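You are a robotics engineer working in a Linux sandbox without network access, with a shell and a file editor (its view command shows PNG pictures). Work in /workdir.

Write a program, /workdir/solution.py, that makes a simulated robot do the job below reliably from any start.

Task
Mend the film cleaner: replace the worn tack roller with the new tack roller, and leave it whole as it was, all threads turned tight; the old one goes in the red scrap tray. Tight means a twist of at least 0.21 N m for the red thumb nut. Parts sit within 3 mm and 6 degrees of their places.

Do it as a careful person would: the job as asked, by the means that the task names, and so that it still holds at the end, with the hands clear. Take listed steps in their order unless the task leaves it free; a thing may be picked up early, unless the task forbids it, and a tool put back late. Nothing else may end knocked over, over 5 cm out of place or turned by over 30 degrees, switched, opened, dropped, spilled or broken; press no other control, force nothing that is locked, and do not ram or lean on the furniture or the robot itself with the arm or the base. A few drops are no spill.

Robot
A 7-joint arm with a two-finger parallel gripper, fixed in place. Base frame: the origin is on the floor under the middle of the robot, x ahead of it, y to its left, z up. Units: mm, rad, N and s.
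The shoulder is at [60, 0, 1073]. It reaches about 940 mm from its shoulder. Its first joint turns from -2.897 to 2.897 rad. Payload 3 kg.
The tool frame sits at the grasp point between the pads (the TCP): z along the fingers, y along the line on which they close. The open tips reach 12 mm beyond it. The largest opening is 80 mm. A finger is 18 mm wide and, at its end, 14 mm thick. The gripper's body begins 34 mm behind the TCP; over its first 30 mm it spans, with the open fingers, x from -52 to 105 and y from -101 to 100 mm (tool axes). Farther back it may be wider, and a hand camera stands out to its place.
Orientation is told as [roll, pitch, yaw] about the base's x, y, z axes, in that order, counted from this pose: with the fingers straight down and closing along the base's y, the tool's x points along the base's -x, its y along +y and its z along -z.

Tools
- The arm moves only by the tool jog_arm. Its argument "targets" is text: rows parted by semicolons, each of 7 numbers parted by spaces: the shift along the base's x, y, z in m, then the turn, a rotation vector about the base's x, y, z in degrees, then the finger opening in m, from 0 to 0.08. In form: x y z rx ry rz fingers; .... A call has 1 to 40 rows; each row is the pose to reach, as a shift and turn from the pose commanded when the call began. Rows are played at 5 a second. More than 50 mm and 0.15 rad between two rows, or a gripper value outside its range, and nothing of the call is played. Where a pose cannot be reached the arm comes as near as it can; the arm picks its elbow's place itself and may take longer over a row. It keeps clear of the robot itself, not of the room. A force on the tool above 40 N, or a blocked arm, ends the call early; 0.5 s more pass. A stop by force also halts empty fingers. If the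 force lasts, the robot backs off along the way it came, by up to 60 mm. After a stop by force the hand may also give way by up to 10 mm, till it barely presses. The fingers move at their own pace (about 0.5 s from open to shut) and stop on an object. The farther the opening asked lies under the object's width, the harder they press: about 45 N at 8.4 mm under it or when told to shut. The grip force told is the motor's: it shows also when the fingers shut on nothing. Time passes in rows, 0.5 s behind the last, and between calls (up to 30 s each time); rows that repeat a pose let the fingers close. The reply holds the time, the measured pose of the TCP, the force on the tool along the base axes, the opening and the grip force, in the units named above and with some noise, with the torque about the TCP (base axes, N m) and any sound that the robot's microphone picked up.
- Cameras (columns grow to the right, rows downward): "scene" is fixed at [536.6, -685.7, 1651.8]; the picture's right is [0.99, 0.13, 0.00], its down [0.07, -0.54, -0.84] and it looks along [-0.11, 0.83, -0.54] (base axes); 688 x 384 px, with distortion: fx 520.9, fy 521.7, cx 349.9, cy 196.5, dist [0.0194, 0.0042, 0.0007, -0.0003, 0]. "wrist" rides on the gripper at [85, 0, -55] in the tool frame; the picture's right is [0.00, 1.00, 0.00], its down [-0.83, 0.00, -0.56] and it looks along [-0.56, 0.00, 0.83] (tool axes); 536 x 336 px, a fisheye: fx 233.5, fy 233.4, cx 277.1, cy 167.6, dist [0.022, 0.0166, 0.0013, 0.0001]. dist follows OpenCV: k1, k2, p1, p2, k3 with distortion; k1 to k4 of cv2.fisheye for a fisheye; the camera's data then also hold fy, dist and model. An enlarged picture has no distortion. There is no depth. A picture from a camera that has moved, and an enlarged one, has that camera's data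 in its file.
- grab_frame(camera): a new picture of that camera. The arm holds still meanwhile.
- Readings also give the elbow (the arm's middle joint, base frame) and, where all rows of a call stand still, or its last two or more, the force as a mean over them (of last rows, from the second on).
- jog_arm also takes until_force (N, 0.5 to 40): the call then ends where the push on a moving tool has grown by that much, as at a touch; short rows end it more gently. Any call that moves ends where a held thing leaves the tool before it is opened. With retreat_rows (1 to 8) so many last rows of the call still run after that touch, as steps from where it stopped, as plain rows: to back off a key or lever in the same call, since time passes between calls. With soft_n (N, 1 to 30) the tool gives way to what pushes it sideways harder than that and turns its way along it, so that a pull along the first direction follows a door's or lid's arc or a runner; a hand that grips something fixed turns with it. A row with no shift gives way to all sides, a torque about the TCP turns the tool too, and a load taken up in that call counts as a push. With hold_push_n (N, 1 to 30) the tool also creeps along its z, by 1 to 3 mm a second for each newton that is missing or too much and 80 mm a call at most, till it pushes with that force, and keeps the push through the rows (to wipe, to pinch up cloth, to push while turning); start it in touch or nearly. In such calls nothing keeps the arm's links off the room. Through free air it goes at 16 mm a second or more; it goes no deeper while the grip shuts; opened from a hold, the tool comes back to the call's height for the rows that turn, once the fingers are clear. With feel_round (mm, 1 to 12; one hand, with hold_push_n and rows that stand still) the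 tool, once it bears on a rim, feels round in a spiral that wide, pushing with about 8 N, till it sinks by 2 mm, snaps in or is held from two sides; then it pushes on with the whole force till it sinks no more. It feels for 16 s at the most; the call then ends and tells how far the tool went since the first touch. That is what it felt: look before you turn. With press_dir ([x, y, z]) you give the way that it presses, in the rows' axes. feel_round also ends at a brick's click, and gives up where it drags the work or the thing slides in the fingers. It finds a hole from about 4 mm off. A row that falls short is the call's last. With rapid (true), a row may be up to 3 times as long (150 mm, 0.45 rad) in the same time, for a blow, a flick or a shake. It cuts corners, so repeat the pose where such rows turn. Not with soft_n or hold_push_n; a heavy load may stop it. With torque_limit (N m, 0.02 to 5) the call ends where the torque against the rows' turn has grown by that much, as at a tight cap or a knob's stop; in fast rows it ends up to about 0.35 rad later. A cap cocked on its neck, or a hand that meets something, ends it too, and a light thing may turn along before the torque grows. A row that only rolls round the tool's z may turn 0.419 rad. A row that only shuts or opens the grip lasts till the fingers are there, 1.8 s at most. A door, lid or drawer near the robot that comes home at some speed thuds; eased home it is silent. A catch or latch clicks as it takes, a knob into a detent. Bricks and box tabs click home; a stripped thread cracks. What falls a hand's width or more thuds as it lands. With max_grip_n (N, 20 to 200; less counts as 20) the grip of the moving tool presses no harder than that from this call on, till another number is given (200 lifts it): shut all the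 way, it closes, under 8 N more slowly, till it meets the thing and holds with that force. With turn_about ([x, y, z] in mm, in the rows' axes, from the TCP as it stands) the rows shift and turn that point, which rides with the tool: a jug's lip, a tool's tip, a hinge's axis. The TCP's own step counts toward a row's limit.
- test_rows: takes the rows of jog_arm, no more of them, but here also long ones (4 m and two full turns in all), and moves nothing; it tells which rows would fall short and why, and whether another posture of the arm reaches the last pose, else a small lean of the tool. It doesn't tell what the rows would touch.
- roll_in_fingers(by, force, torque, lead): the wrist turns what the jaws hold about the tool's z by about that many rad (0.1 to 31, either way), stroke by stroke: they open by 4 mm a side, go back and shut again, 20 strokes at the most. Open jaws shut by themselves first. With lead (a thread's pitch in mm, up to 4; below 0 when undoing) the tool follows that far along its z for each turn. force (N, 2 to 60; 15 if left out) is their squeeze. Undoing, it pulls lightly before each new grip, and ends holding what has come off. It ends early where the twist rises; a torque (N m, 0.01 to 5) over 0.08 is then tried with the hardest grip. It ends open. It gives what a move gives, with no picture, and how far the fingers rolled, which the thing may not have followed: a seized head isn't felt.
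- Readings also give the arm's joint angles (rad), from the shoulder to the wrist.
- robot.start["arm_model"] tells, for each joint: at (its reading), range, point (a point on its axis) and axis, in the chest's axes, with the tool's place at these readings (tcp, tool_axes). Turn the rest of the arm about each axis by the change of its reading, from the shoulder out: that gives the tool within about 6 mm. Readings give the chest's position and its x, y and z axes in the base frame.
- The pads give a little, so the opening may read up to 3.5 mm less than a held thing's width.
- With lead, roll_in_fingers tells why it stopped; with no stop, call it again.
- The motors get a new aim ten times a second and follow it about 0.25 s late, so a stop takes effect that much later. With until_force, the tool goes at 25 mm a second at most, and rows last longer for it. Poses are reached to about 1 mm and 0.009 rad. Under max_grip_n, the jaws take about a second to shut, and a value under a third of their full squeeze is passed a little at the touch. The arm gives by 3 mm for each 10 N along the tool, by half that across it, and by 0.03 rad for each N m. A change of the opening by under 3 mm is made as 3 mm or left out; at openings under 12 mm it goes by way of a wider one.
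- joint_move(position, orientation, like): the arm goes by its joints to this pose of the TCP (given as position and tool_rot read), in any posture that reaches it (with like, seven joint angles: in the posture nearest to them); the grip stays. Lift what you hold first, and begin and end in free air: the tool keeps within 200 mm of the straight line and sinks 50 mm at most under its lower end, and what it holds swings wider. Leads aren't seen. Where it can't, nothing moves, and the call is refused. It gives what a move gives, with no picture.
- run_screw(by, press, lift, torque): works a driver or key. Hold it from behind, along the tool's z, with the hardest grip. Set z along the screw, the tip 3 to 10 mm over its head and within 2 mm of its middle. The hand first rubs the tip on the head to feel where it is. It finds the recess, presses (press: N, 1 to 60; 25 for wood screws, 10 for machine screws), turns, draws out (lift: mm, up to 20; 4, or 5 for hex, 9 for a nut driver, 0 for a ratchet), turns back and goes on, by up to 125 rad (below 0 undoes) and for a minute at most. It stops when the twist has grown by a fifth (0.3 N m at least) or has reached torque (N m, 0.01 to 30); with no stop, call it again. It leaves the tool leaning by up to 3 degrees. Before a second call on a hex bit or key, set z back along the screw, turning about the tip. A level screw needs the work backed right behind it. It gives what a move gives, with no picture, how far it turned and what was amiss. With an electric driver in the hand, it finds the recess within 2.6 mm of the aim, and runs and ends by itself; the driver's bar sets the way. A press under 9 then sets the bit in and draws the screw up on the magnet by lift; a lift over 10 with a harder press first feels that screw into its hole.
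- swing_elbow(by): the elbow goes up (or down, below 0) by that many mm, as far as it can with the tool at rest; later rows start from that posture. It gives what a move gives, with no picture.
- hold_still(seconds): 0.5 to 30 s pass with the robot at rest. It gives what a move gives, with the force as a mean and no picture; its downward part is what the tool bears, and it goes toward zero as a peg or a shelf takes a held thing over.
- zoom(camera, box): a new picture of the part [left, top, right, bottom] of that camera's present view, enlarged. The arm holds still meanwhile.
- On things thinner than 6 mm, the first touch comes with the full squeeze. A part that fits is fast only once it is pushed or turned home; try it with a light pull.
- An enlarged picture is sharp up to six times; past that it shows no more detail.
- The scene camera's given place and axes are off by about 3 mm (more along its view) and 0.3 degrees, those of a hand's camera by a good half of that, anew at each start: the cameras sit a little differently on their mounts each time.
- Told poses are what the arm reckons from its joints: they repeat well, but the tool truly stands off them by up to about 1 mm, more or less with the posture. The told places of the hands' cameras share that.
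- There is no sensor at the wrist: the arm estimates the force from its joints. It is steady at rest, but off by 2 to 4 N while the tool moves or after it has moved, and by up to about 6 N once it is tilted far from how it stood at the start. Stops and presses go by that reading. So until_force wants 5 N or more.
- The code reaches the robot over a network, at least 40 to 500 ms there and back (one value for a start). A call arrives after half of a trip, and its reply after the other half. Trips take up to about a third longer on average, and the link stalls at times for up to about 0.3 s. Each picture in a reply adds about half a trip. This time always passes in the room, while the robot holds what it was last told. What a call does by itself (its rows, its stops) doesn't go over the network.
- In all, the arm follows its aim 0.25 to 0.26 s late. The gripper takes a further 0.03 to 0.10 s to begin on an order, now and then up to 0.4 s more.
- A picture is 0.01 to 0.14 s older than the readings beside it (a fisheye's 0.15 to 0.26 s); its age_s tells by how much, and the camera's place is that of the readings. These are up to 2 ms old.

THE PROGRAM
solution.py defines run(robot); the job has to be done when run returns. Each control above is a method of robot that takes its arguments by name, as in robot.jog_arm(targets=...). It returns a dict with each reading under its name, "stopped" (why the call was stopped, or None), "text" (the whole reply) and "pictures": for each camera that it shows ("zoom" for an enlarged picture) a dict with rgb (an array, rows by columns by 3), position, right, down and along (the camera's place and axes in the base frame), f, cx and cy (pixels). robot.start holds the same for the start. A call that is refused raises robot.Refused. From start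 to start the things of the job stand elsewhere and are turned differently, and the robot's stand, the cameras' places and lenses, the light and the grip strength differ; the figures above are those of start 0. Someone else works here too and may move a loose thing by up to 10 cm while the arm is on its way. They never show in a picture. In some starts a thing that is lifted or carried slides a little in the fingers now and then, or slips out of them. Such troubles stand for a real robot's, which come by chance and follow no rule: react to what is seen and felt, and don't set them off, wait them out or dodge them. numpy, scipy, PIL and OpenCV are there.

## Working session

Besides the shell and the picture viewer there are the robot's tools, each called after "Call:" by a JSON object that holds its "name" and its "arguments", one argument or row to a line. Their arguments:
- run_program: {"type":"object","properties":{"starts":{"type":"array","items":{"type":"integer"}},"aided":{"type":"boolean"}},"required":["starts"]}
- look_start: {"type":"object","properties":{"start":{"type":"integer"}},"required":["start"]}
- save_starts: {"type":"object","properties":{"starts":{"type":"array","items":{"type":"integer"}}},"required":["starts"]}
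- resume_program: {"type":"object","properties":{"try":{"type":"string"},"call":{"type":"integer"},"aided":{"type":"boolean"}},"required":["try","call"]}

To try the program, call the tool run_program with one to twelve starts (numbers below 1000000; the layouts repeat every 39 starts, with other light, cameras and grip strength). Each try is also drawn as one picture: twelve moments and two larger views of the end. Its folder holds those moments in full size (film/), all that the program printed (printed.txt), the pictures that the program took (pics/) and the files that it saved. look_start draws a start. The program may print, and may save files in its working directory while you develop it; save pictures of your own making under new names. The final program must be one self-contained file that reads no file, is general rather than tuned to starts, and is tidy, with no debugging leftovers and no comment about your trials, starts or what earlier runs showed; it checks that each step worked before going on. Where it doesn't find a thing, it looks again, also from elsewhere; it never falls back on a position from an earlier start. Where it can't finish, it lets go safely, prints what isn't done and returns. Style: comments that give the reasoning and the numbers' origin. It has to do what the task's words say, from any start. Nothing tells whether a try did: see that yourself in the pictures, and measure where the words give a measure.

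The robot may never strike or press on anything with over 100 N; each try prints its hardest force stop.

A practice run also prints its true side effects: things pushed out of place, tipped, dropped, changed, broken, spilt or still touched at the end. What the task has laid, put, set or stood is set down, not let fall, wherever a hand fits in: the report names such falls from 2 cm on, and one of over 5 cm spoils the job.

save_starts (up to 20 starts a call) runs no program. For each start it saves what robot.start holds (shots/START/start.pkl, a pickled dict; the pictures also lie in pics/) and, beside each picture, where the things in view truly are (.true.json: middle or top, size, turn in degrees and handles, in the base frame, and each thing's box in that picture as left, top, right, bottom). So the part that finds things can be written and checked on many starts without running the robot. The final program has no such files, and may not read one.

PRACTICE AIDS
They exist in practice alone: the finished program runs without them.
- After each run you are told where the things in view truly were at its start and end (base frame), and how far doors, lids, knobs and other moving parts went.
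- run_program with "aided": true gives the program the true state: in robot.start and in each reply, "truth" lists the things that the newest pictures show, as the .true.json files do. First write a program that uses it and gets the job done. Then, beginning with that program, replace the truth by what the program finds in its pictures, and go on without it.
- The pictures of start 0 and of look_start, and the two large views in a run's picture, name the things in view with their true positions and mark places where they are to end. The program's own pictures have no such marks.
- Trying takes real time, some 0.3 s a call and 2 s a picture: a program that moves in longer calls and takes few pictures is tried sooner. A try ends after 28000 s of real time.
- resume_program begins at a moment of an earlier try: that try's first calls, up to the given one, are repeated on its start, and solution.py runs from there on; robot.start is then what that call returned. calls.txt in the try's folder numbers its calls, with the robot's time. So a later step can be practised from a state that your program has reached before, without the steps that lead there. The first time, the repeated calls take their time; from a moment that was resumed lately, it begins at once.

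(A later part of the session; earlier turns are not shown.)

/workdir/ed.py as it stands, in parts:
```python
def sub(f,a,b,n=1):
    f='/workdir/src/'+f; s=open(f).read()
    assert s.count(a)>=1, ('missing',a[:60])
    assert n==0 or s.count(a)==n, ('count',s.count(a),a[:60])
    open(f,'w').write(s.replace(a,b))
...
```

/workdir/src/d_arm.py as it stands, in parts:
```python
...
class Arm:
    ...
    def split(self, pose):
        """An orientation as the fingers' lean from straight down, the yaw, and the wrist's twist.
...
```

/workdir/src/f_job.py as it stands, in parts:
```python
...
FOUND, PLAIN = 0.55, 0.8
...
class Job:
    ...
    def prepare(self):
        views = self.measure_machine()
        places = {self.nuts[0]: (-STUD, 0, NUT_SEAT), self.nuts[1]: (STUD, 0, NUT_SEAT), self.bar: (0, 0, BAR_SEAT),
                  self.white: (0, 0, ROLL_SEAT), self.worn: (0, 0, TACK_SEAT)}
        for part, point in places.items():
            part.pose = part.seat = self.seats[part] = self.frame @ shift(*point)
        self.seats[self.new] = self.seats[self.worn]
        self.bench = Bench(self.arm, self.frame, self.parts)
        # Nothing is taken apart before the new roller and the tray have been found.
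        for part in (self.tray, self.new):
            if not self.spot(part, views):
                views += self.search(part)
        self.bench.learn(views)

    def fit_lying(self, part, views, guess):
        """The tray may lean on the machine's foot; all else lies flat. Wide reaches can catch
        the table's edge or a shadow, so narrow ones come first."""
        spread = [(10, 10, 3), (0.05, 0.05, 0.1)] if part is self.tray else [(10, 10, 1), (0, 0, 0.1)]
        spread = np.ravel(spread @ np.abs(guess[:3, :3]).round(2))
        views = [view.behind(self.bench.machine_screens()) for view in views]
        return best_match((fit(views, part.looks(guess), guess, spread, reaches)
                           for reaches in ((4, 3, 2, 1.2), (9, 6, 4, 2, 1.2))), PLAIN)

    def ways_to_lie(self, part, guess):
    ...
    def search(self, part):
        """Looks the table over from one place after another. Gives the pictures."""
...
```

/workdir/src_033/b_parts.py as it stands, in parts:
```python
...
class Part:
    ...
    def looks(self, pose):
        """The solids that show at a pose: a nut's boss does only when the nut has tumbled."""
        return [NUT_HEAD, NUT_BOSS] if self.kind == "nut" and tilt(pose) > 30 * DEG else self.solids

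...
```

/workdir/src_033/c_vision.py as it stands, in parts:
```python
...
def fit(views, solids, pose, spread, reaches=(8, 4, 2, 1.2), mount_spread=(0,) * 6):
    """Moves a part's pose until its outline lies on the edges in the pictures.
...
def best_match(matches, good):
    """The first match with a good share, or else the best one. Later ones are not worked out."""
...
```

```bash
cd /workdir && sed -n 285,335p src/f_job.py && cat src/a_geometry.py src/b_parts.py
```

```text
                continue
            arm.go(shift(*(off * 30)) @ seen @ hold)
            arm.settle(shift(*(off * 30)) @ seen @ hold, within=0.6)
            arm.creep(place(seen @ hold) - place(arm.pose), 2, 10)
            if np.linalg.norm(place(arm.pose) - place(seen @ hold)) > 3.5:
                raise Mishap(f"the fingers met something at the {part.name}")
            part.pose = seen
            self.close_on(part, seen)
            arm.creep(UP * 15, 2.5, 25)
            return
        raise Mishap(f"the {part.name} does not stay in one place")

    def lift_out(self, part):
        """Takes the bar or a roller straight up out of the machine."""
        arm, seat = self.arm, part.seat
        tool = seat @ WORK_GRIPS[part.kind]
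        clear = moved(self.frame, (0, 0, STUD_TOP + part.half[2] + 10))[2] - seat[2, 3]
        arm.opening = part.width + 14
        self.travel(raised(tool, clear + 10))
        arm.go(raised(tool, 32))
        arm.settle(raised(tool, 32), ends(part, inverse(WORK_GRIPS[part.kind])), 0.5)
        arm.creep(UP * (tool[2, 3] - arm.pose[2, 3]), 2, 10)
        if arm.pose[2, 3] > tool[2, 3] + 3:
            raise Mishap(f"the fingers met something at the {part.name}")
        self.close_on(part, seat)
        for force in (15, 30):
            if not arm.creep(UP * (tool[2, 3] + clear - arm.pose[2, 3]), 2, force):
                self.inspect()
                return
        part.seat = seat
        self.let_go()
        raise Mishap(f"the {part.name} sticks")

    def set_down(self, pose):
        """Lowers the held part from just over a pose until it bears on something, and lets go."""
        arm, part = self.arm, self.arm.held
        tool = pose @ inverse(arm.grasp)
        arm.go(raised(tool, 10), step=12)
        # A second, firmer push tells a touch from the jump in the force estimate at a move's start.
        for force in (7, 13):
            arm.creep(UP * (tool[2, 3] - 8 - arm.pose[2, 3]), 1, force)
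            if arm.pose[2, 3] < tool[2, 3] + 2.5:
                break
        if arm.pose[2, 3] > tool[2, 3] + 7:
            raise Mishap(f"something lies where the {part.name} was to go")
        part.pose = pose
        self.let_go()

    def park(self, part, next_hold=None):
        """Lays the held part on a free place and sees that it lies there."""
        arm = self.arm
"""Replaces the film cleaner's worn tack roller.

The worn roller lies lowest in two slotted posts, under the white adhesive roll and a bridge
bar that two thumb nuts hold down. So nuts, bar and roll come off and are laid on the table,
the worn roller goes into the tray, and the machine is built up again on the new one.

Everything is placed by fitting the parts' outlines to the hand camera's pictures. Each step
is checked by the jaws' width, the force or a picture, and is started over when it has failed.
"""

import collections
import contextlib
import copy
import itertools

import cv2
import numpy as np
from scipy import ndimage
from scipy.optimize import least_squares
from scipy.spatial import ConvexHull
from scipy.spatial.transform import Rotation

# ======================================================================================
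# Poses: 4 x 4 matrices, lengths in mm, angles in rad.
# ======================================================================================

UP = np.array([0.0, 0.0, 1.0])
DEG = np.pi / 180
# The tool's axes at tool_rot = 0, from the robot's description.
FINGERS_DOWN = np.diag([-1.0, 1.0, -1.0, 1.0])


def shift(x=0.0, y=0.0, z=0.0):
    pose = np.eye(4)
    pose[:3, 3] = x, y, z
    return pose


def turn(x=0.0, y=0.0, z=0.0):
    """The turn given by a rotation vector."""
    pose = np.eye(4)
    pose[:3, :3] = cv2.Rodrigues(np.array([x, y, z], float))[0]
    return pose


def nudge(step):
    """A small change of pose: three shifts, then a rotation vector."""
    return shift(*step[:3]) @ turn(*step[3:])


def inverse(pose):
    return np.linalg.inv(pose)


def moved(pose, points):
    return np.asarray(points, float) @ pose[:3, :3].T + pose[:3, 3]


def place(pose):
    return pose[:3, 3].copy()


def rotvec(pose):
    return Rotation.from_matrix(pose[:3, :3]).as_rotvec()


def heading(pose):
    return np.arctan2(pose[1, 0], pose[0, 0])


def level(point, yaw=0.0):
    return shift(*point) @ turn(z=yaw)


def at_height(pose, z):
    return shift(z=z - pose[2, 3]) @ pose


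def raised(pose, by):
    return shift(z=by) @ pose


def tilt(pose):
    """The angle between a pose's z and straight up."""
    return np.arccos(np.clip(pose[2, 2], -1, 1))


def unit(vectors):
    return vectors / np.maximum(np.linalg.norm(vectors, axis=-1, keepdims=True), 1e-9)


def box_distance(points, low, high):
    """Distance from points to a box along the axes; below 0 inside it."""
    out = np.maximum(np.asarray(low) - points, points - np.asarray(high))
    return np.linalg.norm(np.maximum(out, 0), axis=-1) + np.minimum(out.max(axis=-1), 0)


def box_between(eye, points, low, high):
    """Which of the points the box hides from the eye (the slab test)."""
    way = points - eye
    way = np.where(np.abs(way) < 1e-9, 1e-9, way)
    a, b = (np.asarray(low) - eye) / way, (np.asarray(high) - eye) / way
    enter, leave = np.minimum(a, b).max(axis=-1), np.maximum(a, b).min(axis=-1)
    return (enter < leave) & (enter < 1) & (leave > 0)


# ======================================================================================
# The parts. Sizes are measured from pictures of them. A part's frame lies in its middle,
# x along its length, z up.
# ======================================================================================


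class Solid:
    """A convex piece of a part, with the hue that sets it off. A hole is a flat disc.

    `cover` is a box inside it: what lies behind that is hidden for sure.
    """

    def __init__(self, corners, hue, hole=False):
        self.corners, self.hue, self.hole = corners, hue, hole
        self.middle = (corners.min(axis=0) + corners.max(axis=0)) / 2
        self.cover = corners.min(axis=0) + 1.2, corners.max(axis=0) - 1.2

    def shifted(self, *step):
        return Solid(self.corners + step, self.hue, self.hole)


def slab(half, rounding):
    """Corners of a box whose edges are rounded."""
    signs = np.array(list(itertools.product((-1, 1), repeat=3)))
    arc = unit(np.array(list(itertools.product((0, 1), repeat=3))[1:], float))
    return (signs[:, None] * (np.subtract(half, rounding) + rounding * arc)).reshape(-1, 3)


def lathe(*rings):
    """Corners of a round body about z, from pairs of radius and height."""
    a = np.linspace(0, 2 * np.pi, 48, endpoint=False)
    return np.vstack([np.c_[r * np.cos(a), r * np.sin(a), np.full(48, z)] for r, z in rings])


def basin(*rims):
    """Corners of a tray, from each rim's half length, half width, corner radius and height."""
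    rings = [(lathe((r, z)), (x - r, y - r, 0)) for x, y, r, z in rims]
    return np.vstack([ring + np.sign(ring + 1e-6) * half for ring, half in rings])


class Part:
    """A loose thing: its looks, and where it was last known to be (base frame).

    `marks` are its patches of colour seen from above, as colour, x, half length and half
    width. `width` is what the jaws read on it.
    """

    def __init__(self, name, kind, half, width, solids, marks):
        self.name, self.kind, self.half, self.width = name, kind, np.array(half, float), width
        self.solids, self.marks = solids, marks
        self.pose = None
        self.seat = None  # its place in the machine, while it is there
        self.lost_at = None  # where it slipped from the fingers

    def looks(self, pose):
        """The solids that show at a pose: a nut's boss does only when the nut has tumbled."""
        return [NUT_HEAD, NUT_BOSS] if self.kind == "nut" and tilt(pose) > 30 * DEG else self.solids

    def bottom(self, pose):
        """The height of its lowest point at a pose."""
        solids = [NUT_HEAD, NUT_BOSS] if self.kind == "nut" else self.solids
        return min(moved(pose, solid.corners)[:, 2].min() for solid in solids)


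def roller(name, colour, hue, block_hue="dark"):
    """A drum of 34 mm between two black bearing blocks of 36 x 36 x 12 mm."""
    drum = Solid(lathe((16.3, -74.8), (17, -74.1), (17, 74.1), (16.3, 74.8))[:, ::-1], hue)
    # The gaps at the drum's ends are as black as the blocks: no edge of a block shows there.
    drum.cover = (-79, -15.8, -15.8), (79, 15.8, 15.8)
    block = Solid(slab((6, 18, 18), 1.6), block_hue)
    return Part(name, "roller", (91, 18, 18), 33.5, [drum, block.shifted(-83, 0, 0), block.shifted(83, 0, 0)],
                [(colour, 0, 65, 13), ("dark", -84, 6, 15), ("dark", 84, 6, 15)])


# A nut's red head has 12 lobes of mean radius 14.65 mm. The brass boss lies under it.
NUT_HEAD = Solid(lathe((13.25, -2.9), (14.65, -1.5), (14.65, 7.1), (13.25, 8.5)), "red")
NUT_BOSS = Solid(lathe((9, -8.5), (9, -2.9)), "yellow")


def thumb_nut(name):
    hole = Solid(lathe((4.1, 8.5)), "any", True)
    return Part(name, "nut", (15, 15, 8.5), 29.2, [NUT_HEAD, hole], [("red", 0, 11, 11)])


def nut_on_table(lean):
    """A nut's pose over a point of the table when it leans toward x: 0 upright, pi upside down."""
    pose = turn(y=lean)
    return raised(pose, -thumb_nut("").bottom(pose))


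def bridge_bar():
    hole = Solid(lathe((5.1, 6)), "yellow", True)
    return Part("bridge bar", "bar", (130, 20, 6), 39.8,
                [Solid(slab((130, 20, 6), 1.1), "yellow"), hole.shifted(-STUD, 0, 0), hole.shifted(STUD, 0, 0)],
                [("yellow", 0, 128, 18)])


def scrap_tray():
    shell = Solid(basin((111, 51, 8, -15), (115, 55, 10, 13), (115, 55, 10, 15)), "red")
    return Part("scrap tray", "tray", (115, 55, 15), None, [shell], [("red", 0, 112, 52)])


# The machine's frame lies on the table under the middle of the rollers, x along them and y
# away from the robot. Heights of the parts' middles when they are in place:
TACK_SEAT, ROLL_SEAT, BAR_SEAT, NUT_SEAT = 61.0, 97.0, 121.8, 136.5
STUD, STUD_TOP, POST_TOP = 112.0, 140.0, 115.5
THREAD_PITCH, THREAD_LENGTH = 1.25, 7.0  # the studs are M8; a nut runs 7 mm on them
# The top of the whole machine, by which it is found.
MACHINE_TOP = [bridge_bar().solids[0].shifted(0, 0, BAR_SEAT)] + [
    solid.shifted(x, 0, NUT_SEAT) for x in (-STUD, STUD) for solid in thumb_nut("").solids]
# Base with its lugs, feed plates, and the posts with all that goes between and onto them.
MACHINE_BOXES = [((-137, -77, 0), (137, 77, 26)), ((-155, -12, 0), (155, 12, 12)),
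                 ((-77, -82, 0), (77, 82, 47)), ((-131, -33, 0), (131, 33, 146))]
```

```bash
cd /workdir && cat src/d_arm.py src/e_plan.py
```

```text
# ======================================================================================
# The arm
# ======================================================================================


class Mishap(Exception):
    """A step did not work out."""


def hand_boxes(gap):
    """The hand as boxes in the tool frame: the four of the fingers first. From the robot's
    description and from pictures of it."""
    y = gap / 2
    return [((-9, y, -6), (9, y + 15, 12)), ((-9, -y - 15, -6), (9, -y, 12)),
            ((-11, y + 3, -37), (11, y + 26, -9)), ((-11, -y - 26, -37), (11, -y - 3, -9)),
            ((-20, -101, -113), (20, 101, -34)),  # body
            ((-52, -17, -85), (-29, 17, -46)),  # the box on its back
            ((76, -13, -86), (110, 13, -50)), ((45, -9, -135), (90, 9, -86)),  # the camera and its strut
            ((-50, -90, -250), (50, 60, -113))]  # flange, wrist and its knob


def surface(boxes, spacing=8.0):
    """Points on the faces of boxes."""
    points = []
    for low, high in boxes:
        spans = (np.linspace(a, b, int(np.ceil((b - a) / spacing)) + 1) for a, b in zip(low, high))
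        grid = np.stack(np.meshgrid(*spans), axis=-1).reshape(-1, 3)
        points.append(grid[box_distance(grid, low, high) > -1e-6])
    return np.vstack(points)


def tool_at(point, yaw, pitch=0.0):
    """The hand above a point, its camera toward `yaw`. A pitch lifts the camera's side."""
    return level(point, yaw + np.pi) @ FINGERS_DOWN @ turn(y=pitch)


class Arm:
    def __init__(self, robot):
        self.robot = robot
        start = robot.start
        self.shoulder = start["chest position"] + np.dot(start["arm_model"]["point"][0], start["chest axes"])
        self.mount = MOUNT
        self.opening = 80.0  # the one asked for
        self.held = None  # the part in the jaws
        self.grasp = None  # its pose in the tool frame
        self.note(start)

    def note(self, reply):
        self.reply = reply
        self.pose = shift(*reply["position"])
        self.pose[:3, :3] = Rotation.from_euler("xyz", reply["tool_rot"]).as_matrix() @ FINGERS_DOWN[:3, :3]
        self.gap = reply["finger_gap"]
        return reply

    def bearing(self, point):
        return np.arctan2(*(point - self.shoulder)[1::-1])

    def inward(self, pose):
        """The level direction from a pose toward the robot."""
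        return unit((self.shoulder - place(pose)) * (1, 1, 0))

    def split(self, pose):
        """An orientation as the fingers' lean from straight down, the yaw, and the wrist's twist.

        The last joint turns 164 degrees each way from a yaw 45 degrees left of the arm's
        bearing; the yaw is counted on from there, so no move runs through the joint's end.
        """
        axis = np.cross(UP, -pose[:3, 2])
        lean = unit(axis) * np.arctan2(np.linalg.norm(axis), -pose[2, 2])
        middle = self.bearing(place(pose)) + 45 * DEG
        # With the elbow swung out the hand turns even farther; the joint's reading tells which way.
        as_now = np.allclose(pose[:3, :3], self.pose[:3, :3], atol=0.15)
        about = -45 * DEG - self.reply["joint angles"][6] if as_now else 0.0
        twist = (heading(turn(*-lean) @ pose @ FINGERS_DOWN) - middle - about + np.pi) % (2 * np.pi) - np.pi + about
        return lean, middle + twist, twist

    def wrist(self, pose):
        """By the arm's model the wrist lies 207 mm behind the TCP and 88 mm toward the shoulder."""
        flange = place(pose) - 207 * pose[:3, 2]
        return flange - 88 * unit(np.cross(pose[:3, 2], np.cross(flange - self.shoulder, pose[:3, 2])))

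    def reaches(self, pose):
        """The model lets the wrist be 212 to 719 mm from the shoulder."""
        return 230 < np.linalg.norm(self.wrist(pose) - self.shoulder) < 709

    def twist(self, pose):
        """How far the last joint is from the middle of its range."""
        return abs(self.split(pose)[2])

    def raise_elbow(self):
        """The arm eases its last joint by swinging the elbow out, and may leave it there."""
        if abs(self.reply["joint angles"][2]) > 0.7 and self.twist(self.pose) < 120 * DEG:
            with contextlib.suppress(self.robot.Refused):
                self.note(self.robot.swing_elbow(by=100))
            self.feel_hold()

    def line(self, start, end, step=30.0):
        """Rows from one pose to another, starting and ending gently."""
        (lean0, yaw0, _), (lean1, yaw1, _) = self.split(start), self.split(end)
        way = place(end) - place(start)
        count = max(np.linalg.norm(way) / step, (np.linalg.norm(lean1 - lean0) + abs(yaw1 - yaw0)) / 0.14)
        count = int(count * np.pi / 2) + 1
        shares = (1 - np.cos(np.pi * np.arange(1, count + 1) / count)) / 2
        return [shift(*(place(start) + way * s)) @ turn(*(lean0 + (lean1 - lean0) * s))
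                @ turn(z=yaw0 + (yaw1 - yaw0) * s) @ FINGERS_DOWN for s in shares]

    def play(self, poses, **options):
        """Plays rows, counted from the measured pose. Gives why they were stopped, or None."""
        start = self.pose
        for first in range(0, len(poses), 40):
            rows = [(*(place(pose) - place(start)) / 1000, *rotvec(pose @ inverse(start)) / DEG, self.opening / 1000)
                    for pose in poses[first:first + 40]]
            targets = "; ".join(" ".join(f"{value:.6f}" for value in row) for row in rows)
            stopped = self.note(self.robot.jog_arm(targets=targets, **options))["stopped"]
            self.feel_hold()
            if stopped:
                return stopped
            start = poses[:first + 40][-1]
        return None

    def feel_hold(self):
        """The pads give up to 3.5 mm; jaws that are closer than that have lost the part."""
        if self.held and self.gap < self.held.width - 5:
            part, self.held = self.held, None
            part.lost_at = self.pose @ self.grasp
            raise Mishap(f"the {part.name} is not in the fingers")

    def go(self, *targets, step=30.0):
        """Straight lines through free air. Where it is stopped, the arm goes three rows back."""
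        rows = []
        for target in targets:
            rows += self.line(rows[-1] if rows else self.pose, target, step)
        if self.play(rows):
            reached = np.argmin([np.linalg.norm(place(row) - place(self.pose)) for row in rows])
            self.play(self.line(self.pose, rows[max(reached - 3, 0)]))
            raise Mishap("the arm met something on its way")
        if "out of reach" in self.reply["text"] and np.linalg.norm(place(self.pose) - place(targets[-1])) > 8:
            raise Mishap("the arm does not reach the place")

    def creep(self, way, step, force, sway=(0.0, 0.0), frame=np.eye(4)):
        """Moves in short rows until the push has grown by `force`; tells whether it has.

        With `sway` the hand swings that far along the frame's x and y meanwhile, slowly and
        out of step, so that a part that is a little off comes to its opening by and by.
        """
        count = int(np.ceil(np.linalg.norm(way) / step)) or 1
        rows = []
        for k in range(1, count + 1):
            swing = np.multiply(sway, np.sin(2 * np.pi * k / np.array([14, 10]))) * min(1, (count - k) / 3)
            rows.append(shift(*(np.multiply(way, k / count) + frame[:3, :2] @ swing)) @ self.pose)
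        return self.play(rows, until_force=force) is not None

    def settle(self, target, points=((0, 0, 0),), within=0.3):
        """Trims the pose until points of the tool frame stand over their places.

        The joints stick a little and then jump, so only about half of each error is taken.
        """
        for _ in range(10):
            miss = np.linalg.norm((moved(self.pose, points) - moved(target, points))[:, :2], axis=1).max()
            if miss < within:
                break
            error = inverse(self.pose) @ target
            self.play([self.pose @ nudge(0.55 * np.r_[place(error), rotvec(error)])] * 2)
        if miss > 3:
            raise Mishap("the arm does not come to the place")

    def fingers(self, opening):
        self.opening = min(opening, 80.0)
        self.play([self.pose] * 4)

    def roll(self, **how):
        reply = self.note(self.robot.roll_in_fingers(**how))
        self.opening = min(self.gap, 80.0)
        return reply

    def look(self):
        """A picture from the hand. It is up to 0.26 s old, so the arm first comes to rest.

        The camera's pose is reckoned from the tool's reading: then what is seen is in the
        arm's own coordinates, and the error of the arm's reckoning drops out.
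        """
        self.note(self.robot.hold_still(seconds=0.5))
        self.feel_hold()
        picture = self.robot.grab_frame(camera="wrist")["pictures"]["wrist"]
        margin = np.array([4, 0, 2])
        screens = [(self.pose, low - margin, high + margin) for low, high in hand_boxes(self.gap + 1)[:5]]
        return View(picture, self.pose @ self.mount, screens)

    def look_from_afar(self):
        return View(self.robot.grab_frame(camera="scene")["pictures"]["scene"])


# ======================================================================================
# Planning: where the hand has room, how to grip, where to lay things and how to get there
# ======================================================================================

OPEN_BY = 22.0  # the jaws come down this much wider than the part
LET_GO_BY = 10.0  # and open this much to leave it
SPECK = 60.0  # an obstacle that is guessed to be lower than this may be only a shadow


def grip(x, z, pitch=0.0, roll=0.0):
    """The tool's pose in a part's frame, its camera toward the part's +x."""
    return turn(x=roll * DEG) @ tool_at((x, 0, z), 0.0, pitch * DEG)


# The grips with which the parts go into the machine; the fingertips stay 2.5 mm over the table.
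# Bar: 30 mm off its middle, the camera looks straight down through a hole. Roller: pitched,
# the camera clears post and stud while the roller is in the lower seat, and sees a block.
WORK_GRIPS = {"nut": grip(0, 6), "bar": grip(30, 8.5), "roller": grip(3, 0, 13)}


# Near the table the hand can pitch only so far before its camera or its back touches.
PITCH_RANGE = -28, 45


def grips(part, rolls=(0, -8, 8, -15, 15, -20, 20)):
    """All grips on a part with their costs, the work grip first. The others are for tight or
    far places; 86 mm from its middle a roller is held by a block, so square to that."""
    if part.kind == "roller":
        others = [(20 + abs(x) / 2 + 4 * max(abs(x) - 50, 0) + abs(pitch - 13) / 2 + abs(roll),
                   grip(x, min(abs(roll) / 2, 7.5), pitch, roll))
                  for x in (3, -25, 25, -50, 50, -63, 63, -86, 86) for pitch in (13, 0, 25, -12, 36, -24, 45)
                  for roll in (rolls if abs(x) < 75 else (0,))]
    elif part.kind == "bar":
        others = [(20 + abs(x) / 2 + abs(pitch), grip(x, 8.5 + abs(pitch) / 10, pitch))
                  for x in (0, -30, 30) for pitch in (0, 15, -15, 30)]
    else:
        others = nut_grips(tilt(part.pose))
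    body = surface(hand_boxes(0)[4:7])
    others = [(cost, pose) for cost, pose in others if box_distance(moved(pose, body), -part.half, part.half).min() > 3]
    return [(0.0, WORK_GRIPS[part.kind])] + sorted(others, key=lambda entry: entry[0])


def nut_grips(lean):
    """Grips on the head of a nut that leans so far. Those nearest to its axis cost least: the
    hand can then pitch the other way and leave the nut some 70 degrees more upright."""
    others = []
    for side, pitch in itertools.product((1, -1), (*PITCH_RANGE, -15, 0, 15, 30)):
        lying = nut_on_table(side * lean)
        x, _, z = moved(lying, NUT_HEAD.middle)
        hold = inverse(lying) @ grip(x, max(z + 5, 16.5), pitch)
        others.append((20 + abs(pitch_of(hold)) / DEG, hold))
    return others


def pitch_of(hold):
    return np.arctan2(hold[0, 2], -hold[2, 2])


def likenesses(part, pose):
    """The poses that look the same as this one."""
    return [pose @ turn(z=yaw * DEG) for yaw in range(0, 360, 30 if part.kind == "nut" else 180)]


class Bench:
    """A map of the table in the machine's frame."""

    def __init__(self, arm, frame, parts):
        self.arm, self.frame, self.parts = arm, frame, parts
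        self.grid = cells((0, 0), (660, 420))
        self.points = np.dstack([self.grid, np.zeros(self.grid.shape[:2])])
        self.clutter = np.zeros(self.grid.shape[:2])  # heights of what is neither machine nor part
        self.open_table = np.ones(self.grid.shape[:2], bool)
        self.floor = ~self.open_table

    def machine_screens(self):
        return [(self.frame, low, high) for low, high in MACHINE_BOXES]

    def loose(self, but=None):
        return [part for part in self.parts
                if part.pose is not None and part.seat is None and part not in (but, self.arm.held)]

    def learn(self, views):
        """Whatever is not bare table, machine or a known part is taken for an obstacle."""
        screens = self.machine_screens() + [(part.pose, -part.half - 3, part.half + 3) for part in self.loose()]
        top = TopView([view.behind(screens) for view in views], self.frame, self.grid, 0.0)
        # Specks and scratches are smaller than 15 x 15 mm.
        spots, _ = ndimage.label(top.bare() <= 0.5)
        bare = ((spots == 0) | (np.bincount(spots.ravel())[spots] < 25)) & top.seen
        stretches, _ = ndimage.label(ndimage.binary_opening(bare, iterations=3))
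        table = stretches == 1 + np.argmax(np.bincount(stretches.ravel(), minlength=2)[1:])
        # The machine stands square to the table; before the front edge there is only floor.
        edge = np.median(np.argmax(table[table.any(axis=1)], axis=1))
        self.floor[:, :int(edge)] = True
        self.open_table = table & ~self.floor
        # Fringes narrower than 15 mm are shade. An obstacle's height is not seen: it is taken
        # to rise as steeply as the instruction card does, up to the card's 270 mm.
        other = ndimage.binary_opening(top.seen & ~bare & ~self.floor, iterations=2)
        self.clutter = other * np.minimum(270, 15 + 2.5 * CELL * ndimage.distance_transform_edt(other))
        self.clutter[(self.terrain(20, doubt=300) > 0) & (self.clutter < SPECK)] = 0
        # A wall looks much like the table. The job needs no more than 600 mm to each side.
        self.clutter[np.abs(self.grid[..., 0]) > 600] = 500
        self.open_table &= np.abs(self.grid[..., 0]) < 520

    def distance(self, part, pose):
        """Each cell's distance from what a part covers of the table; below 0 under it."""
        flat = moved(inverse(level(place(pose), heading(pose))) @ self.frame, self.points)[..., :2]
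        return box_distance(flat, -part.half[:2], part.half[:2])

    def terrain(self, margin, but=None, doubt=0):
        """Heights over the table of everything on it, widened by a margin. The heights that
        are only guessed are lowered by `doubt`."""
        heights = np.maximum(self.clutter - doubt, 0)
        for low, high in MACHINE_BOXES:
            heights = np.maximum(heights, high[2] * (box_distance(self.grid, low[:2], high[:2]) <= 0))
        for part in self.loose(but):
            distance = self.distance(part, part.pose)
            top = moved(inverse(self.frame) @ part.pose, surface([(-part.half, part.half)], 300))[:, 2].max()
            # The tray's walls take up its outer 4 mm; its floor lies 26 mm under the rim.
            hollow = 26 * (distance < -4) * (part.kind == "tray")
            heights = np.maximum(heights, (top - hollow) * (distance <= 0))
        size = 2 * int(round(margin / CELL)) + 1
        return cv2.dilate(heights, cv2.getStructuringElement(cv2.MORPH_ELLIPSE, (size, size)))

    def lookup(self, values, points):
        """A map's values at points of the machine's frame."""
        index = np.round((points[..., :2] - self.grid[0, 0]) / CELL).astype(int)
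        return values[tuple(np.moveaxis(index.clip(0, np.subtract(values.shape, 1)), -1, 0))]

    def headroom(self, terrain, pose, points):
        """How high the worst of a body's points stays over the terrain, at one pose or at many."""
        points = np.c_[points, np.ones(len(points))] @ np.swapaxes(inverse(self.frame) @ pose, -1, -2)
        return (points[..., 2] - self.lookup(terrain, points)).min(axis=-1)

    def room_test(self, part, opening, margin, doubt=0, least=1.0):
        """A test of tool poses at a part: within reach, and with room for the hand and for the
        wrist, a ball some 100 mm thick that comes low when the hand leans back."""
        arm, hand = self.arm, surface(hand_boxes(opening))
        terrain, wide = self.terrain(margin, part, doubt), self.terrain(30, part, doubt)
        return lambda tool: (arm.reaches(tool) and arm.twist(tool) < 150 * DEG
                             and self.headroom(terrain, tool, hand) > least
                             and self.headroom(wide, shift(*arm.wrist(tool)), [(0, 0, 0)]) > 40)

    def plan_pick(self, part, wanted):
        """The wanted or else the cheapest way to grip a part where it lies: its pose, the grip
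        and the opening; or None.

        If room is short, the jaws open less, and then what may be only a shadow is left out;
        the hand comes down feeling its way anyhow.
        """
        for wider, margin, doubt in ((OPEN_BY, 6, 0), (LET_GO_BY, 3, 0), (LET_GO_BY, 3, SPECK)):
            fits = self.room_test(part, part.width + wider, margin, doubt)
            for _, hold in [(0.0, wanted)] + grips(part):
                poses = [pose for pose in likenesses(part, part.pose) if fits(pose @ hold)]
                if poses:
                    return min(poses, key=lambda pose: self.arm.twist(pose @ hold)), hold, part.width + wider
        return None

    def plan_drag(self, part):
        """How to slide a part to where it can be gripped: the shut fingers' first pose and the way.

        Their tips press on its top, with 10 N for being 3 mm too deep. Upright, the pads hold
        on it better than it does on the table. Short ways toward the robot come first.
        """
        top = level(place(part.pose) + UP * (part.half[2] + 9), heading(part.pose))
        tools = [top @ tool_at((end * (part.half[0] - 15), 0, 0), yaw * DEG)
                 for end in (0, -0.8, 0.8) for yaw in (90, -90, 60, -60, 120, -120, 30, -30, 150, -150, 0, 180)]
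        holds = [same @ hold for same in likenesses(part, part.pose) for _, hold in grips(part)]
        shifts = [shift(*moved(turn(z=aside * DEG), self.arm.inward(top) * far))
                  for far in (25, 45, 70, 100, 140) for aside in (0, -30, 30, -60, 60, -90, 90, -135, 135, 180)]
        for doubt in (0, SPECK, 300):
            blocked = (self.terrain(3, part, doubt) > 0) | self.floor
            fits = self.room_test(part, part.width + LET_GO_BY, 6, min(doubt, SPECK))
            ways = [way for way in shifts if not blocked[self.distance(part, way @ part.pose) < 5].any()
                    and any(fits(way @ hold) for hold in holds)]
            fits = self.room_test(part, 0, 3, doubt)
            for tool, way in itertools.product(filter(fits, tools), ways):
                if fits(way @ tool):
                    return tool, way
        raise Mishap(f"the hand has no room at the {part.name}")

    def plan_parking(self, part, hold, next_hold):
        """A bare place near the part where it can be laid with one grip and taken with the next."""
        lying = upright = shift(z=part.half[2])
        if part.kind == "nut":
            lying = nut_on_table(pitch_of(hold) - np.clip(pitch_of(hold), *np.multiply(PITCH_RANGE, DEG)))
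        edge = ndimage.distance_transform_edt(self.open_table) * CELL
        near = np.full(edge.shape, np.inf)
        for other in self.loose(part):
            near = np.minimum(near, self.distance(other, other.pose))
        # Things lie 30 mm apart at least, for the fingers; more room, also from edges, is better.
        price = np.where((edge < 12) | (near < 30), np.inf, 4 * np.maximum(0, 45 - edge) + 2 * np.maximum(0, 70 - near))
        # Close to the robot the arm is cramped; far out, a part that is moved gets out of reach.
        away = np.linalg.norm(self.grid - moved(inverse(self.frame), self.arm.shoulder)[:2], axis=-1)
        price += 2 * np.maximum(0, 350 - away) + np.maximum(0, away - 700)
        here = moved(inverse(self.frame), place(self.arm.pose))
        spots = self.points[::5, ::5].reshape(-1, 3)
        spots = spots[np.isfinite(self.lookup(price, spots)) & (spots[:, 1] < 60)]
        footprint = surface([(-part.half * (1, 1, 0), part.half * (1, 1, 0))], 12)
        options = []
        for yaw in (0, 180, 90, -90, 45, -45, 135, -135):
            under = spots[:, None] + moved(turn(z=yaw * DEG), footprint)
            costs = self.lookup(price, under).max(axis=1) + np.linalg.norm((spots - here)[:, :2], axis=1) / 3
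            costs += 30 * (yaw % 180 != 0) + 60 * max(self.arm.twist(self.frame @ turn(z=yaw * DEG) @ lying @ hold), 1)
            options += [(cost, yaw, *spot[:2]) for cost, spot in zip(costs, spots) if cost < np.inf]
        fits = self.room_test(part, part.width + OPEN_BY, 12, least=-3)
        for _, yaw, x, y in sorted(options):
            spot = self.frame @ level((x, y, 0), yaw * DEG)
            if fits(spot @ lying @ hold) and any(fits(same @ next_hold) for same in likenesses(part, spot @ upright)):
                return spot @ lying
        raise Mishap(f"there is no free place for the {part.name}")

    def plan_scrapping(self, part, tray, holds):
        """The cheapest pose for a roller in the tray, and the grip that brings it there.

        Inside, the tray is 220 x 100 mm, with its floor 11 mm under its middle. A roller that
        is rolled a little lands on its blocks' edges and settles when it is let go. Where the
        hand does not fit all the way down, up to 12 mm may be missing, at a high cost.
        """
        prices, poses, corners = [], [], surface([(-part.half, part.half)], 300)
        for x, y, skew, roll, yaw in itertools.product((0, -8, 8, -14, 14), (0, -9, 9, -18, 18), (0, -7, 7, -14, 14),
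                                                       range(-30, 31, 6), (0, 180)):
            pose = level((x, y, 0), (yaw + skew) * DEG) @ turn(x=roll * DEG)
            if np.all(np.abs(moved(pose, corners)[:, :2]) < (106, 45)):
                prices.append(abs(x) + abs(y) / 3 + abs(skew) + 2 * abs(roll))
                poses.append(tray.pose @ raised(pose, -11 - moved(pose, corners)[:, 2].min()))
        arm, hand, options = self.arm, surface(hand_boxes(part.width + LET_GO_BY), 12), []
        for doubt, risk in ((0, 0), (SPECK, 200), (300, 300)):
            terrain = self.terrain(3, part, doubt)
            for price, hold in holds:
                if options and price + risk > min(options)[0]:
                    break
                missing = np.maximum(-2 - self.headroom(terrain, np.array(poses) @ hold, hand), 0)
                costs = risk + price + np.array(prices) + 15 * missing
                for k in np.argsort(costs):
                    pose = raised(poses[k], missing[k])
                    if missing[k] < 12 and arm.reaches(pose @ hold) and arm.twist(pose @ hold) < 155 * DEG:
                        options.append((costs[k], len(options), pose, hold))
                        break
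        if not options:
            raise Mishap("the hand has no room at the tray")
        return min(options)[2:]

    def route(self, target):
        """Poses that lead to a target in free air: up, across and down.

        It goes across as low as leaves 20 mm of room, so that a part that slips does not fall
        far. Where that is high or out of reach, it goes round by a way nearer to the robot.
        """
        arm, start = self.arm, self.arm.pose
        body = surface(hand_boxes(max(arm.gap, arm.opening)), 12)
        if arm.held:
            body = np.vstack([body, moved(arm.grasp, surface([(-arm.held.half, arm.held.half)], 12))])
        terrain, best = self.terrain(18), None

        def rows(corners):
            return corners[:1] + [row for a, b in zip(corners, corners[1:]) for row in arm.line(a, b, 20)]

        for pull in (0, 100, 200):
            inward = [shift(*(pull * arm.inward(pose))) @ pose for pose in (start, target)]
            corners = [start, *inward, target] if pull else [start, target]
            height = 20 - min(self.headroom(terrain, row, body) for row in rows([at_height(c, 0) for c in corners]))
            corners = [at_height(corner, max(min(height, self.frame[2, 3] + 400), corner[2, 3])) for corner in corners]
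            cost = height + pull / 4 + 1000 * np.mean([not arm.reaches(row) for row in rows(corners)])
            if best is None or cost < best[0]:
                best = cost, corners + [target]
        return best[1]
```

```bash
cd /workdir && cat src/z_dev.py; cat lib.py; cat lg2.py; cat m26.py | cut -c1-200; cat ed.py
```

```text
# ---- dev wrapper
import pickle, time, traceback, os
np.set_printoptions(precision=2, suppress=True, linewidth=200)
_log = open('log.txt', 'a'); _S = dict(n=0, pic=0, job=None, truth={}, depth=0)
def L(*a):
    j = _S['job']; t = j.arm.reply['t'] if j else 0
    _log.write(f"{t:7.1f} #{_S['n']} " + ' ' * _S['depth'] + ' '.join(str(x) for x in a) + '\n'); _log.flush()
def uv(p):
    j = _S['job']; m = inverse(j.frame) @ p if j and j.frame is not None else p
    if m[2, 2] < -0.3: m = m @ FINGERS_DOWN @ turn(z=np.pi)
    return '(%.1f %.1f %.1f|r%.1f p%.1f y%.1f)' % (*place(m), *Rotation.from_matrix(m[:3, :3]).as_euler('xyz', degrees=True))
class Spy:
    def __init__(s, robot): s.robot = robot; s.start = robot.start; s.Refused = robot.Refused
    def __getattr__(s, name):
        def call(**k):
            _S['n'] += 1; r = getattr(s.robot, name)(**k)
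            for t in r.get('truth') or []:
                if 'centre' in t and (t['name'].split()[0] in ('new', 'worn', 'white', 'yellow', 'red')):
                    _S['truth'].setdefault(_S['n'], []).append(t)
            extra = [l for l in r['text'].split('\n') if any(w in l for w in ('sound', 'heard', 'out of reach', 'thud'))]
            if r.get('stopped') or extra or name in ('roll_in_fingers', 'swing_elbow'):
                L('>', name, {a: b for a, b in k.items() if a != 'targets'}, (r.get('stopped') or '').replace('the force on the tool changed by as much as was asked','FORCE')[:60].split(';')[0], extra, r.get('force'), r.get('finger_gap'), r.get('fingers rolled', ''), 'z', r.get('position', [0] * 3)[2], 'j3,7', r.get('joint angles', [0] * 7)[2::4], r['text'].split('\n')[0][:100] if name == 'swing_elbow' else '', r.get('t'))
            return r
        return call
def tr(part):
    j = _S['job']; T = _S['truth'].get(max(_S['truth'], default=0), []); key = dict(left='red th', right='red th', bridge='yellow', scrap='red sc').get(part.name.split()[0], part.name.split()[0])
    return ['T(%.0f %.0f %.0f y%.0f t%s)' % (*moved(inverse(j.frame), t['centre']), t['yaw'] - heading(j.frame) / DEG, t.get('tilt')) for t in T if t['name'].startswith(key)] or ''
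def wrap(cls, name, after=None):
    f = getattr(cls, name)
    def g(self, *a, **k):
        if not after: L(name, *[x.name if isinstance(x, Part) else uv(x) if isinstance(x, np.ndarray) and x.shape == (4, 4) else '' for x in a])
        _S['depth'] += 1
        try: r = f(self, *a, **k)
        except Mishap as e: L('!!', name, e); raise
        finally: _S['depth'] -= 1
        if after: L(name, *after(self, r, *a))
        return r
    setattr(cls, name, g)
for n in 'drag pick lift_out park set_down unscrew screw_on tighten scrap put_in line_up search recover get_clear'.split(): wrap(Job, n)
wrap(Job, 'spot', lambda j, r, p, *a: (p.name, r, r and uv(p.pose), _S.get('share'), 'n', _S.pop('fits', 0), tr(p)))
wrap(Job, 'seated', lambda j, r, p, *a: (p.name, r, uv(_S['pose']), _S['share'], tr(p)))
wrap(Job, 'in_tray', lambda j, r, p, *a: (p.name, r, uv(_S['pose']), _S['share'], tr(p)))
wrap(Job, 'inspect', lambda j, r, *a: (uv(j.arm.pose @ j.arm.grasp), _S['share'], 'n', _S.pop('fits', 0), 'hold', np.round(place(inverse(j.arm.grasp)), 1), 'tool', uv(j.arm.pose), tr(j.arm.held)))
wrap(Job, 'close_on', lambda j, r, p, *a: (p.name, j.arm.gap, j.arm.reply['grip_force'], uv(j.arm.pose)))
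wrap(Job, 'slide_in', lambda j, r, *a: (r,)); wrap(Job, 'slip_over', lambda j, r, *a: (r,))
wrap(Job, 'measure_machine', lambda j, r: (place(j.frame), heading(j.frame) / DEG, _S['share'], place(j.arm.mount @ inverse(MOUNT)), tr(j.bar)))
wrap(Arm, 'settle', lambda a, r, t, *x: (uv(a.pose), 'want', uv(t), 'j3', a.reply['joint angles'][2]))
wrap(Bench, 'plan_pick', lambda b, r, *a: (uv(r[0] @ r[1]), r[2]) if r else (r,)); wrap(Bench, 'plan_drag', lambda b, r, *a: (uv(r[0]), place(r[1])))
wrap(Bench, 'plan_scrapping', lambda b, r, *a: (uv(r[0]), uv(r[0] @ r[1])))
wrap(Bench, 'route', lambda b, r, *a: (len(r), '%.0f' % (min(r[0][2, 3], r[-2][2, 3]) - b.frame[2, 3]), uv(r[-1])))
_fit = fit
def fit(*a, **k):
    r = _fit(*a, **k); _S['share'] = (round(float(r[1]), 2), round(float(r[2]), 2)); _S['pose'] = r[0]; _S['fits'] = _S.get('fits', 0) + 1; return r
_look = Arm.look
def look(self):
    v = _look(self); j = _S['job']; n = _S['n']
    pickle.dump(dict(picture=v.picture, pose=v.pose, screens=v.screens, tool=self.pose, frame=j.frame, grasp=self.grasp, held=self.held and self.held.name), open(f'v{n:04d}.pkl', 'wb'))
    return v
Arm.look = look
def dump(j):
    d = dict(frame=j.frame, mount=j.arm.mount, opening=j.arm.opening, held=j.arm.held and j.arm.held.name, grasp=j.arm.grasp, n=_S['n'], shoulder=j.arm.shoulder,
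             parts=[(p.pose, p.seat, p.lost_at, j.seats.get(p)) for p in j.parts], bench={k: v for k, v in vars(j.bench).items() if k in ('clutter', 'open_table', 'floor')})
    pickle.dump(d, open(f"state{_S['n']:04d}.pkl", 'wb'))
_bring = Job.bring
def bring(self, part, put):
    dump(self); L('=====', part.name); return _bring(self, part, put)
Job.bring = bring
_init = Job.__init__
def init(self, robot):
    _init(self, robot); _S['job'] = self
Job.__init__ = init
_run = run
def run(robot):
    t0 = time.time()
    try: _run(Spy(robot))
    finally: L('end; real', int(time.time() - t0), 'cpu', int(time.process_time()))
import glob,pickle,sys,os,re
exec(''.join(open(f).read() for f in sorted(glob.glob('/workdir/src/[a-f]_*.py'))))
np.set_printoptions(precision=2, suppress=True, linewidth=200)
def lview(f):
    d=pickle.load(open(f,'rb')); return View(d['picture'],d['pose'],d['screens']),d
def lstate(run,i=0):
    return pickle.load(open(sorted(glob.glob(run+'/state*.pkl'))[i],'rb'))
def toimg(a):  # grid[u,v] -> picture with v up
    return np.ascontiguousarray(np.swapaxes(a,0,1)[::-1])
def draw(v,solids,pose,s=2,crop=None,col=(0,255,0),im=None):
    if im is None: im=cv2.resize(v.picture['rgb'],None,fx=s,fy=s,interpolation=cv2.INTER_CUBIC)
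    eye=moved(inverse(pose),place(v.pose))
    for so in solids:
        for q in v.project(moved(pose,outline(so,eye)[0])):
            if q[0]>=0: cv2.circle(im,tuple(np.round(((q+.5)*s-.5)*16).astype(int)),12,col,-1,cv2.LINE_AA,4)
    return im if crop is None else im[crop[1]*s:crop[3]*s,crop[0]*s:crop[2]*s]
def sheet(ims,cols,out='pics/v.png',w=None):
    if w: ims=[cv2.resize(i,(w,int(w*i.shape[0]/i.shape[1])),interpolation=cv2.INTER_AREA) for i in ims]
    h=max(i.shape[0] for i in ims); w=max(i.shape[1] for i in ims); W=np.zeros((h*((len(ims)+cols-1)//cols),w*cols,3),np.uint8)
    for k,i in enumerate(ims): W[h*(k//cols):h*(k//cols)+i.shape[0],w*(k%cols):w*(k%cols)+i.shape[1]]=i
    cv2.imwrite(out,W[...,::-1])
def shares(views,solids,pose,reach=1.2):
    out=[]
    for v in views:
        row=[]
        for n,pts,nor,pix in find_edges(v,solids,pose,reach):
            m=np.sum(moved(inverse(v.pose)@pose,pts)*nor,axis=1)/np.hypot(0.2,0.35*pix)
            row.append('%d/%d/%d'%((np.abs(m)<3).sum(),len(m),n))
        out.append(row)
    return out
def drawe(v,solids,pose,reach,s=4,crop=None):
    im=draw(v,solids,pose,s,col=(0,255,255))
    for n,pts,nor,pix in find_edges(v,solids,pose,reach):
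        c=moved(inverse(v.pose)@pose,pts); c=c-nor*np.sum(c*nor,axis=1)[:,None]
        for q in v.project(moved(v.pose,c)):
            if q[0]>=0: cv2.circle(im,tuple(np.round(((q+.5)*s-.5)*16).astype(int)),24,(255,0,255),-1,cv2.LINE_AA,4)
    if crop is None:
        q=v.project(moved(pose,np.vstack([x.corners for x in solids]))); q=q[q[:,0]>=0]
        crop=[max(int(a),0) for a in (*(q.min(0)-12),*(q.max(0)+12))]
    return im[crop[1]*s:crop[3]*s,crop[0]*s:crop[2]*s]
class FakeRobot:
    class Refused(Exception): pass
    def __init__(s,k): s.start=pickle.load(open(f'/workdir/shots/{k%39}/start.pkl','rb'))
def fromstate(run,n):
    d=pickle.load(open(f'{run}/state{n:04d}.pkl','rb')); j=Job(FakeRobot(int(run.split('start')[-1])))
    j.frame = d['frame']; a = j.arm; a.mount = d['mount']; a.opening = d['opening']; a.grasp = d['grasp']; a.shoulder = d['shoulder']
    for p, (pose, seat, lost, s) in zip(j.parts, d['parts']):
        p.pose, p.seat, p.lost_at = pose, seat, lost
        if s is not None: j.seats[p] = s
        if p.name == d['held']: a.held = p
    j.bench = Bench(a, j.frame, j.parts); vars(j.bench).update(d['bench']); return j
import sys,glob,re
for f in sorted(glob.glob(f'runs/{sys.argv[1]}_*/log.txt')):
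    L=open(f).read().split('\n')
    ev=[re.sub(r'\s+',' ',l)[:130] for l in L if ('!!' in l or ' search ' in l or ' drag ' in l or 'False' in l or 'blocked' in l or 'limit at' in l or 'crack' in l)]
    out=[];last=None
    for e in ev:
        key=re.sub(r'!! \S+','',e)
        if key!=last: out.append(e)
        last=key
    print(f.split('/')[1],L[-2][:40],len(out))
    for e in out[:int(sys.argv[2]) if len(sys.argv)>2 else 6]: print('     ',e)
from lib import *
rng=np.random.default_rng(0); T=[];W=[]
for run in sorted(glob.glob('runs/039_*')+glob.glob('runs/033_*')):
    j=fromstate(run,int(sorted(glob.glob(run+'/state*.pkl'))[0][-8:-4]))
    for l in open(run+'/log.txt'):
        m=re.search(r'#(\d+) +spot (\w+) .*(roller|roll|bar) True \((\S+) (\S+) (\S+)\|r(\S+) p(\S+) y(\S+)\)',l)
        if not m or int(m[1])<60 or rng.random()<.4 or not os.path.exists(f'{run}/v{int(m[1]):04d}.pkl'): continue
        p=getattr(j,dict(bridge='bar').get(m[2],m[2])); x=[float(a) for a in m.groups()[3:]]
        P=j.frame@level(x[:3],x[5]*DEG); v,d=lview(f'{run}/v{int(m[1]):04d}.pkl')
        r=j.fit_lying(p,[v],P); T.append((r.share,r.overall))
        for dx,dy in ((14,0),(-14,0),(30,0),(-30,0),(60,0),(-60,0),(0,34)):
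            r=j.fit_lying(p,[v],P@shift(dx,dy,0))
            if r.pose is not None and np.linalg.norm(place(r.pose)-place(P))>6: W.append((r.share,r.overall,dx,m[2]))
T=np.array(T); w=np.array([x[:2] for x in W])
for name,f in (('worst',lambda a:a[:,0]),('max',lambda a:np.maximum(a[:,0],a[:,1]-.2)),('mean',lambda a:a.mean(1))):
    print(name,len(T),np.sort(f(T))[:8],len(w),np.sort(f(w))[-14:],(f(w)>.55).sum())
print([x for x in W if max(x[0],x[1]-.2)>.55])
def sub(f,a,b,n=1):
    f='/workdir/src/'+f; s=open(f).read()
    assert s.count(a)>=1, ('missing',a[:60])
    assert n==0 or s.count(a)==n, ('count',s.count(a),a[:60])
    open(f,'w').write(s.replace(a,b))
def between(f,a,b,new):
    f='/workdir/src/'+f; s=open(f).read()
    assert s.count(a)==1,('count',s.count(a),a)
    i=s.index(a); j=s.index(b,i+len(a)) if b else len(s)
    open(f,'w').write(s[:i]+new+s[j:])
```

```bash
cd /workdir && python - <<'E'
import glob,re,numpy as np
D={}
for f in glob.glob('runs/03[3-9]_*/log.txt')+glob.glob('runs/029_*/log.txt'):
    for l in open(f):
        m=re.search(r'spot (.*) True \(.*\) \((\S+), (\S+)\) n (\d+)',l)
        if m: D.setdefault(m[1].split()[-1]+m[1].split()[0][0]*(m[1].split()[-1]=='roller'),[]).append((float(m[2]),float(m[3]),int(m[4])))
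for k,v in D.items():
    v=np.array(v); print(k,len(v),'share',np.percentile(v[:,0],(0,2,10,50)),'overall',np.percentile(v[:,1],(0,2,10,50)),'mean',np.percentile(v[:,:2].mean(1),(0,2,10,50)),'n',np.percentile(v[:,2],(50,90,100)))
E
```

```text
rollern 221 share [0.    0.584 0.72  0.81 ] overall [0.03  0.784 0.83  0.91 ] mean [0.015 0.69  0.785 0.865] n [10. 30. 51.]
tray 175 share [0.81   0.8448 0.88   0.91  ] overall [0.81   0.8448 0.88   0.91  ] mean [0.81   0.8448 0.88   0.91  ] n [ 1.  8. 24.]
nut 158 share [0.92 1.   1.   1.  ] overall [0.96 1.   1.   1.  ] mean [0.94 1.   1.   1.  ] n [3. 4. 5.]
bar 78 share [0.98 0.98 1.   1.  ] overall [0.76   0.8578 0.95   1.    ] mean [0.88   0.9289 0.975  1.    ] n [1. 2. 3.]
roll 81 share [0.61 0.74 0.75 0.77] overall [0.86 0.87 0.91 0.93] mean [0.74  0.814 0.84  0.85 ] n [40. 51. 51.]
rollerw 5 share [0.71   0.7164 0.742  0.81  ] overall [0.85   0.8508 0.854  0.89  ] mean [0.78   0.7844 0.802  0.85  ] n [ 1. 26. 30.]
```

```bash
cd /workdir && cp -r src src_039 && python - <<'E'
from ed import *
sub('f_job.py','''        return best_match((fit(views, part.looks(guess), guess, spread, reaches)
                           for reaches in ((4, 3, 2, 1.2), (9, 6, 4, 2, 1.2))), PLAIN)
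''','''        matches = (fit(views, part.looks(guess), guess, spread, reaches)
                   for reaches in ((4, 3, 2, 1.2), (9, 6, 4, 2, 1.2)))
        # Both shares count: a block in deep shade must not rule a roller out, and a bar that is
        # off along its length fits its long sides, but not its holes.
        return best_match((match._replace(share=(match.share + match.overall) / 2) for match in matches), PLAIN)
''')
sub('f_job.py','''            self.search(part)
            return False
        end =''','''            self.search(part)
        end =''')
E
./build.sh && python m26.py 2>&1 | head -3 | cut -c1-260
```

```text
worst 117 [0.7  0.72 0.73 0.76 0.77 0.77 0.77 0.78] 734 [0.59 0.59 0.6  0.6  0.6  0.6  0.6  0.61 0.62 0.62 0.62 0.63 0.66 0.74] 30
max 117 [0.7  0.72 0.73 0.76 0.77 0.77 0.77 0.78] 734 [0.59 0.59 0.6  0.6  0.6  0.6  0.6  0.61 0.62 0.62 0.62 0.63 0.66 0.74] 30
mean 117 [0.74 0.77 0.78 0.78 0.78 0.79 0.8  0.8 ] 734 [0.6  0.6  0.6  0.61 0.61 0.62 0.62 0.62 0.63 0.63 0.64 0.65 0.67 0.74] 38
```

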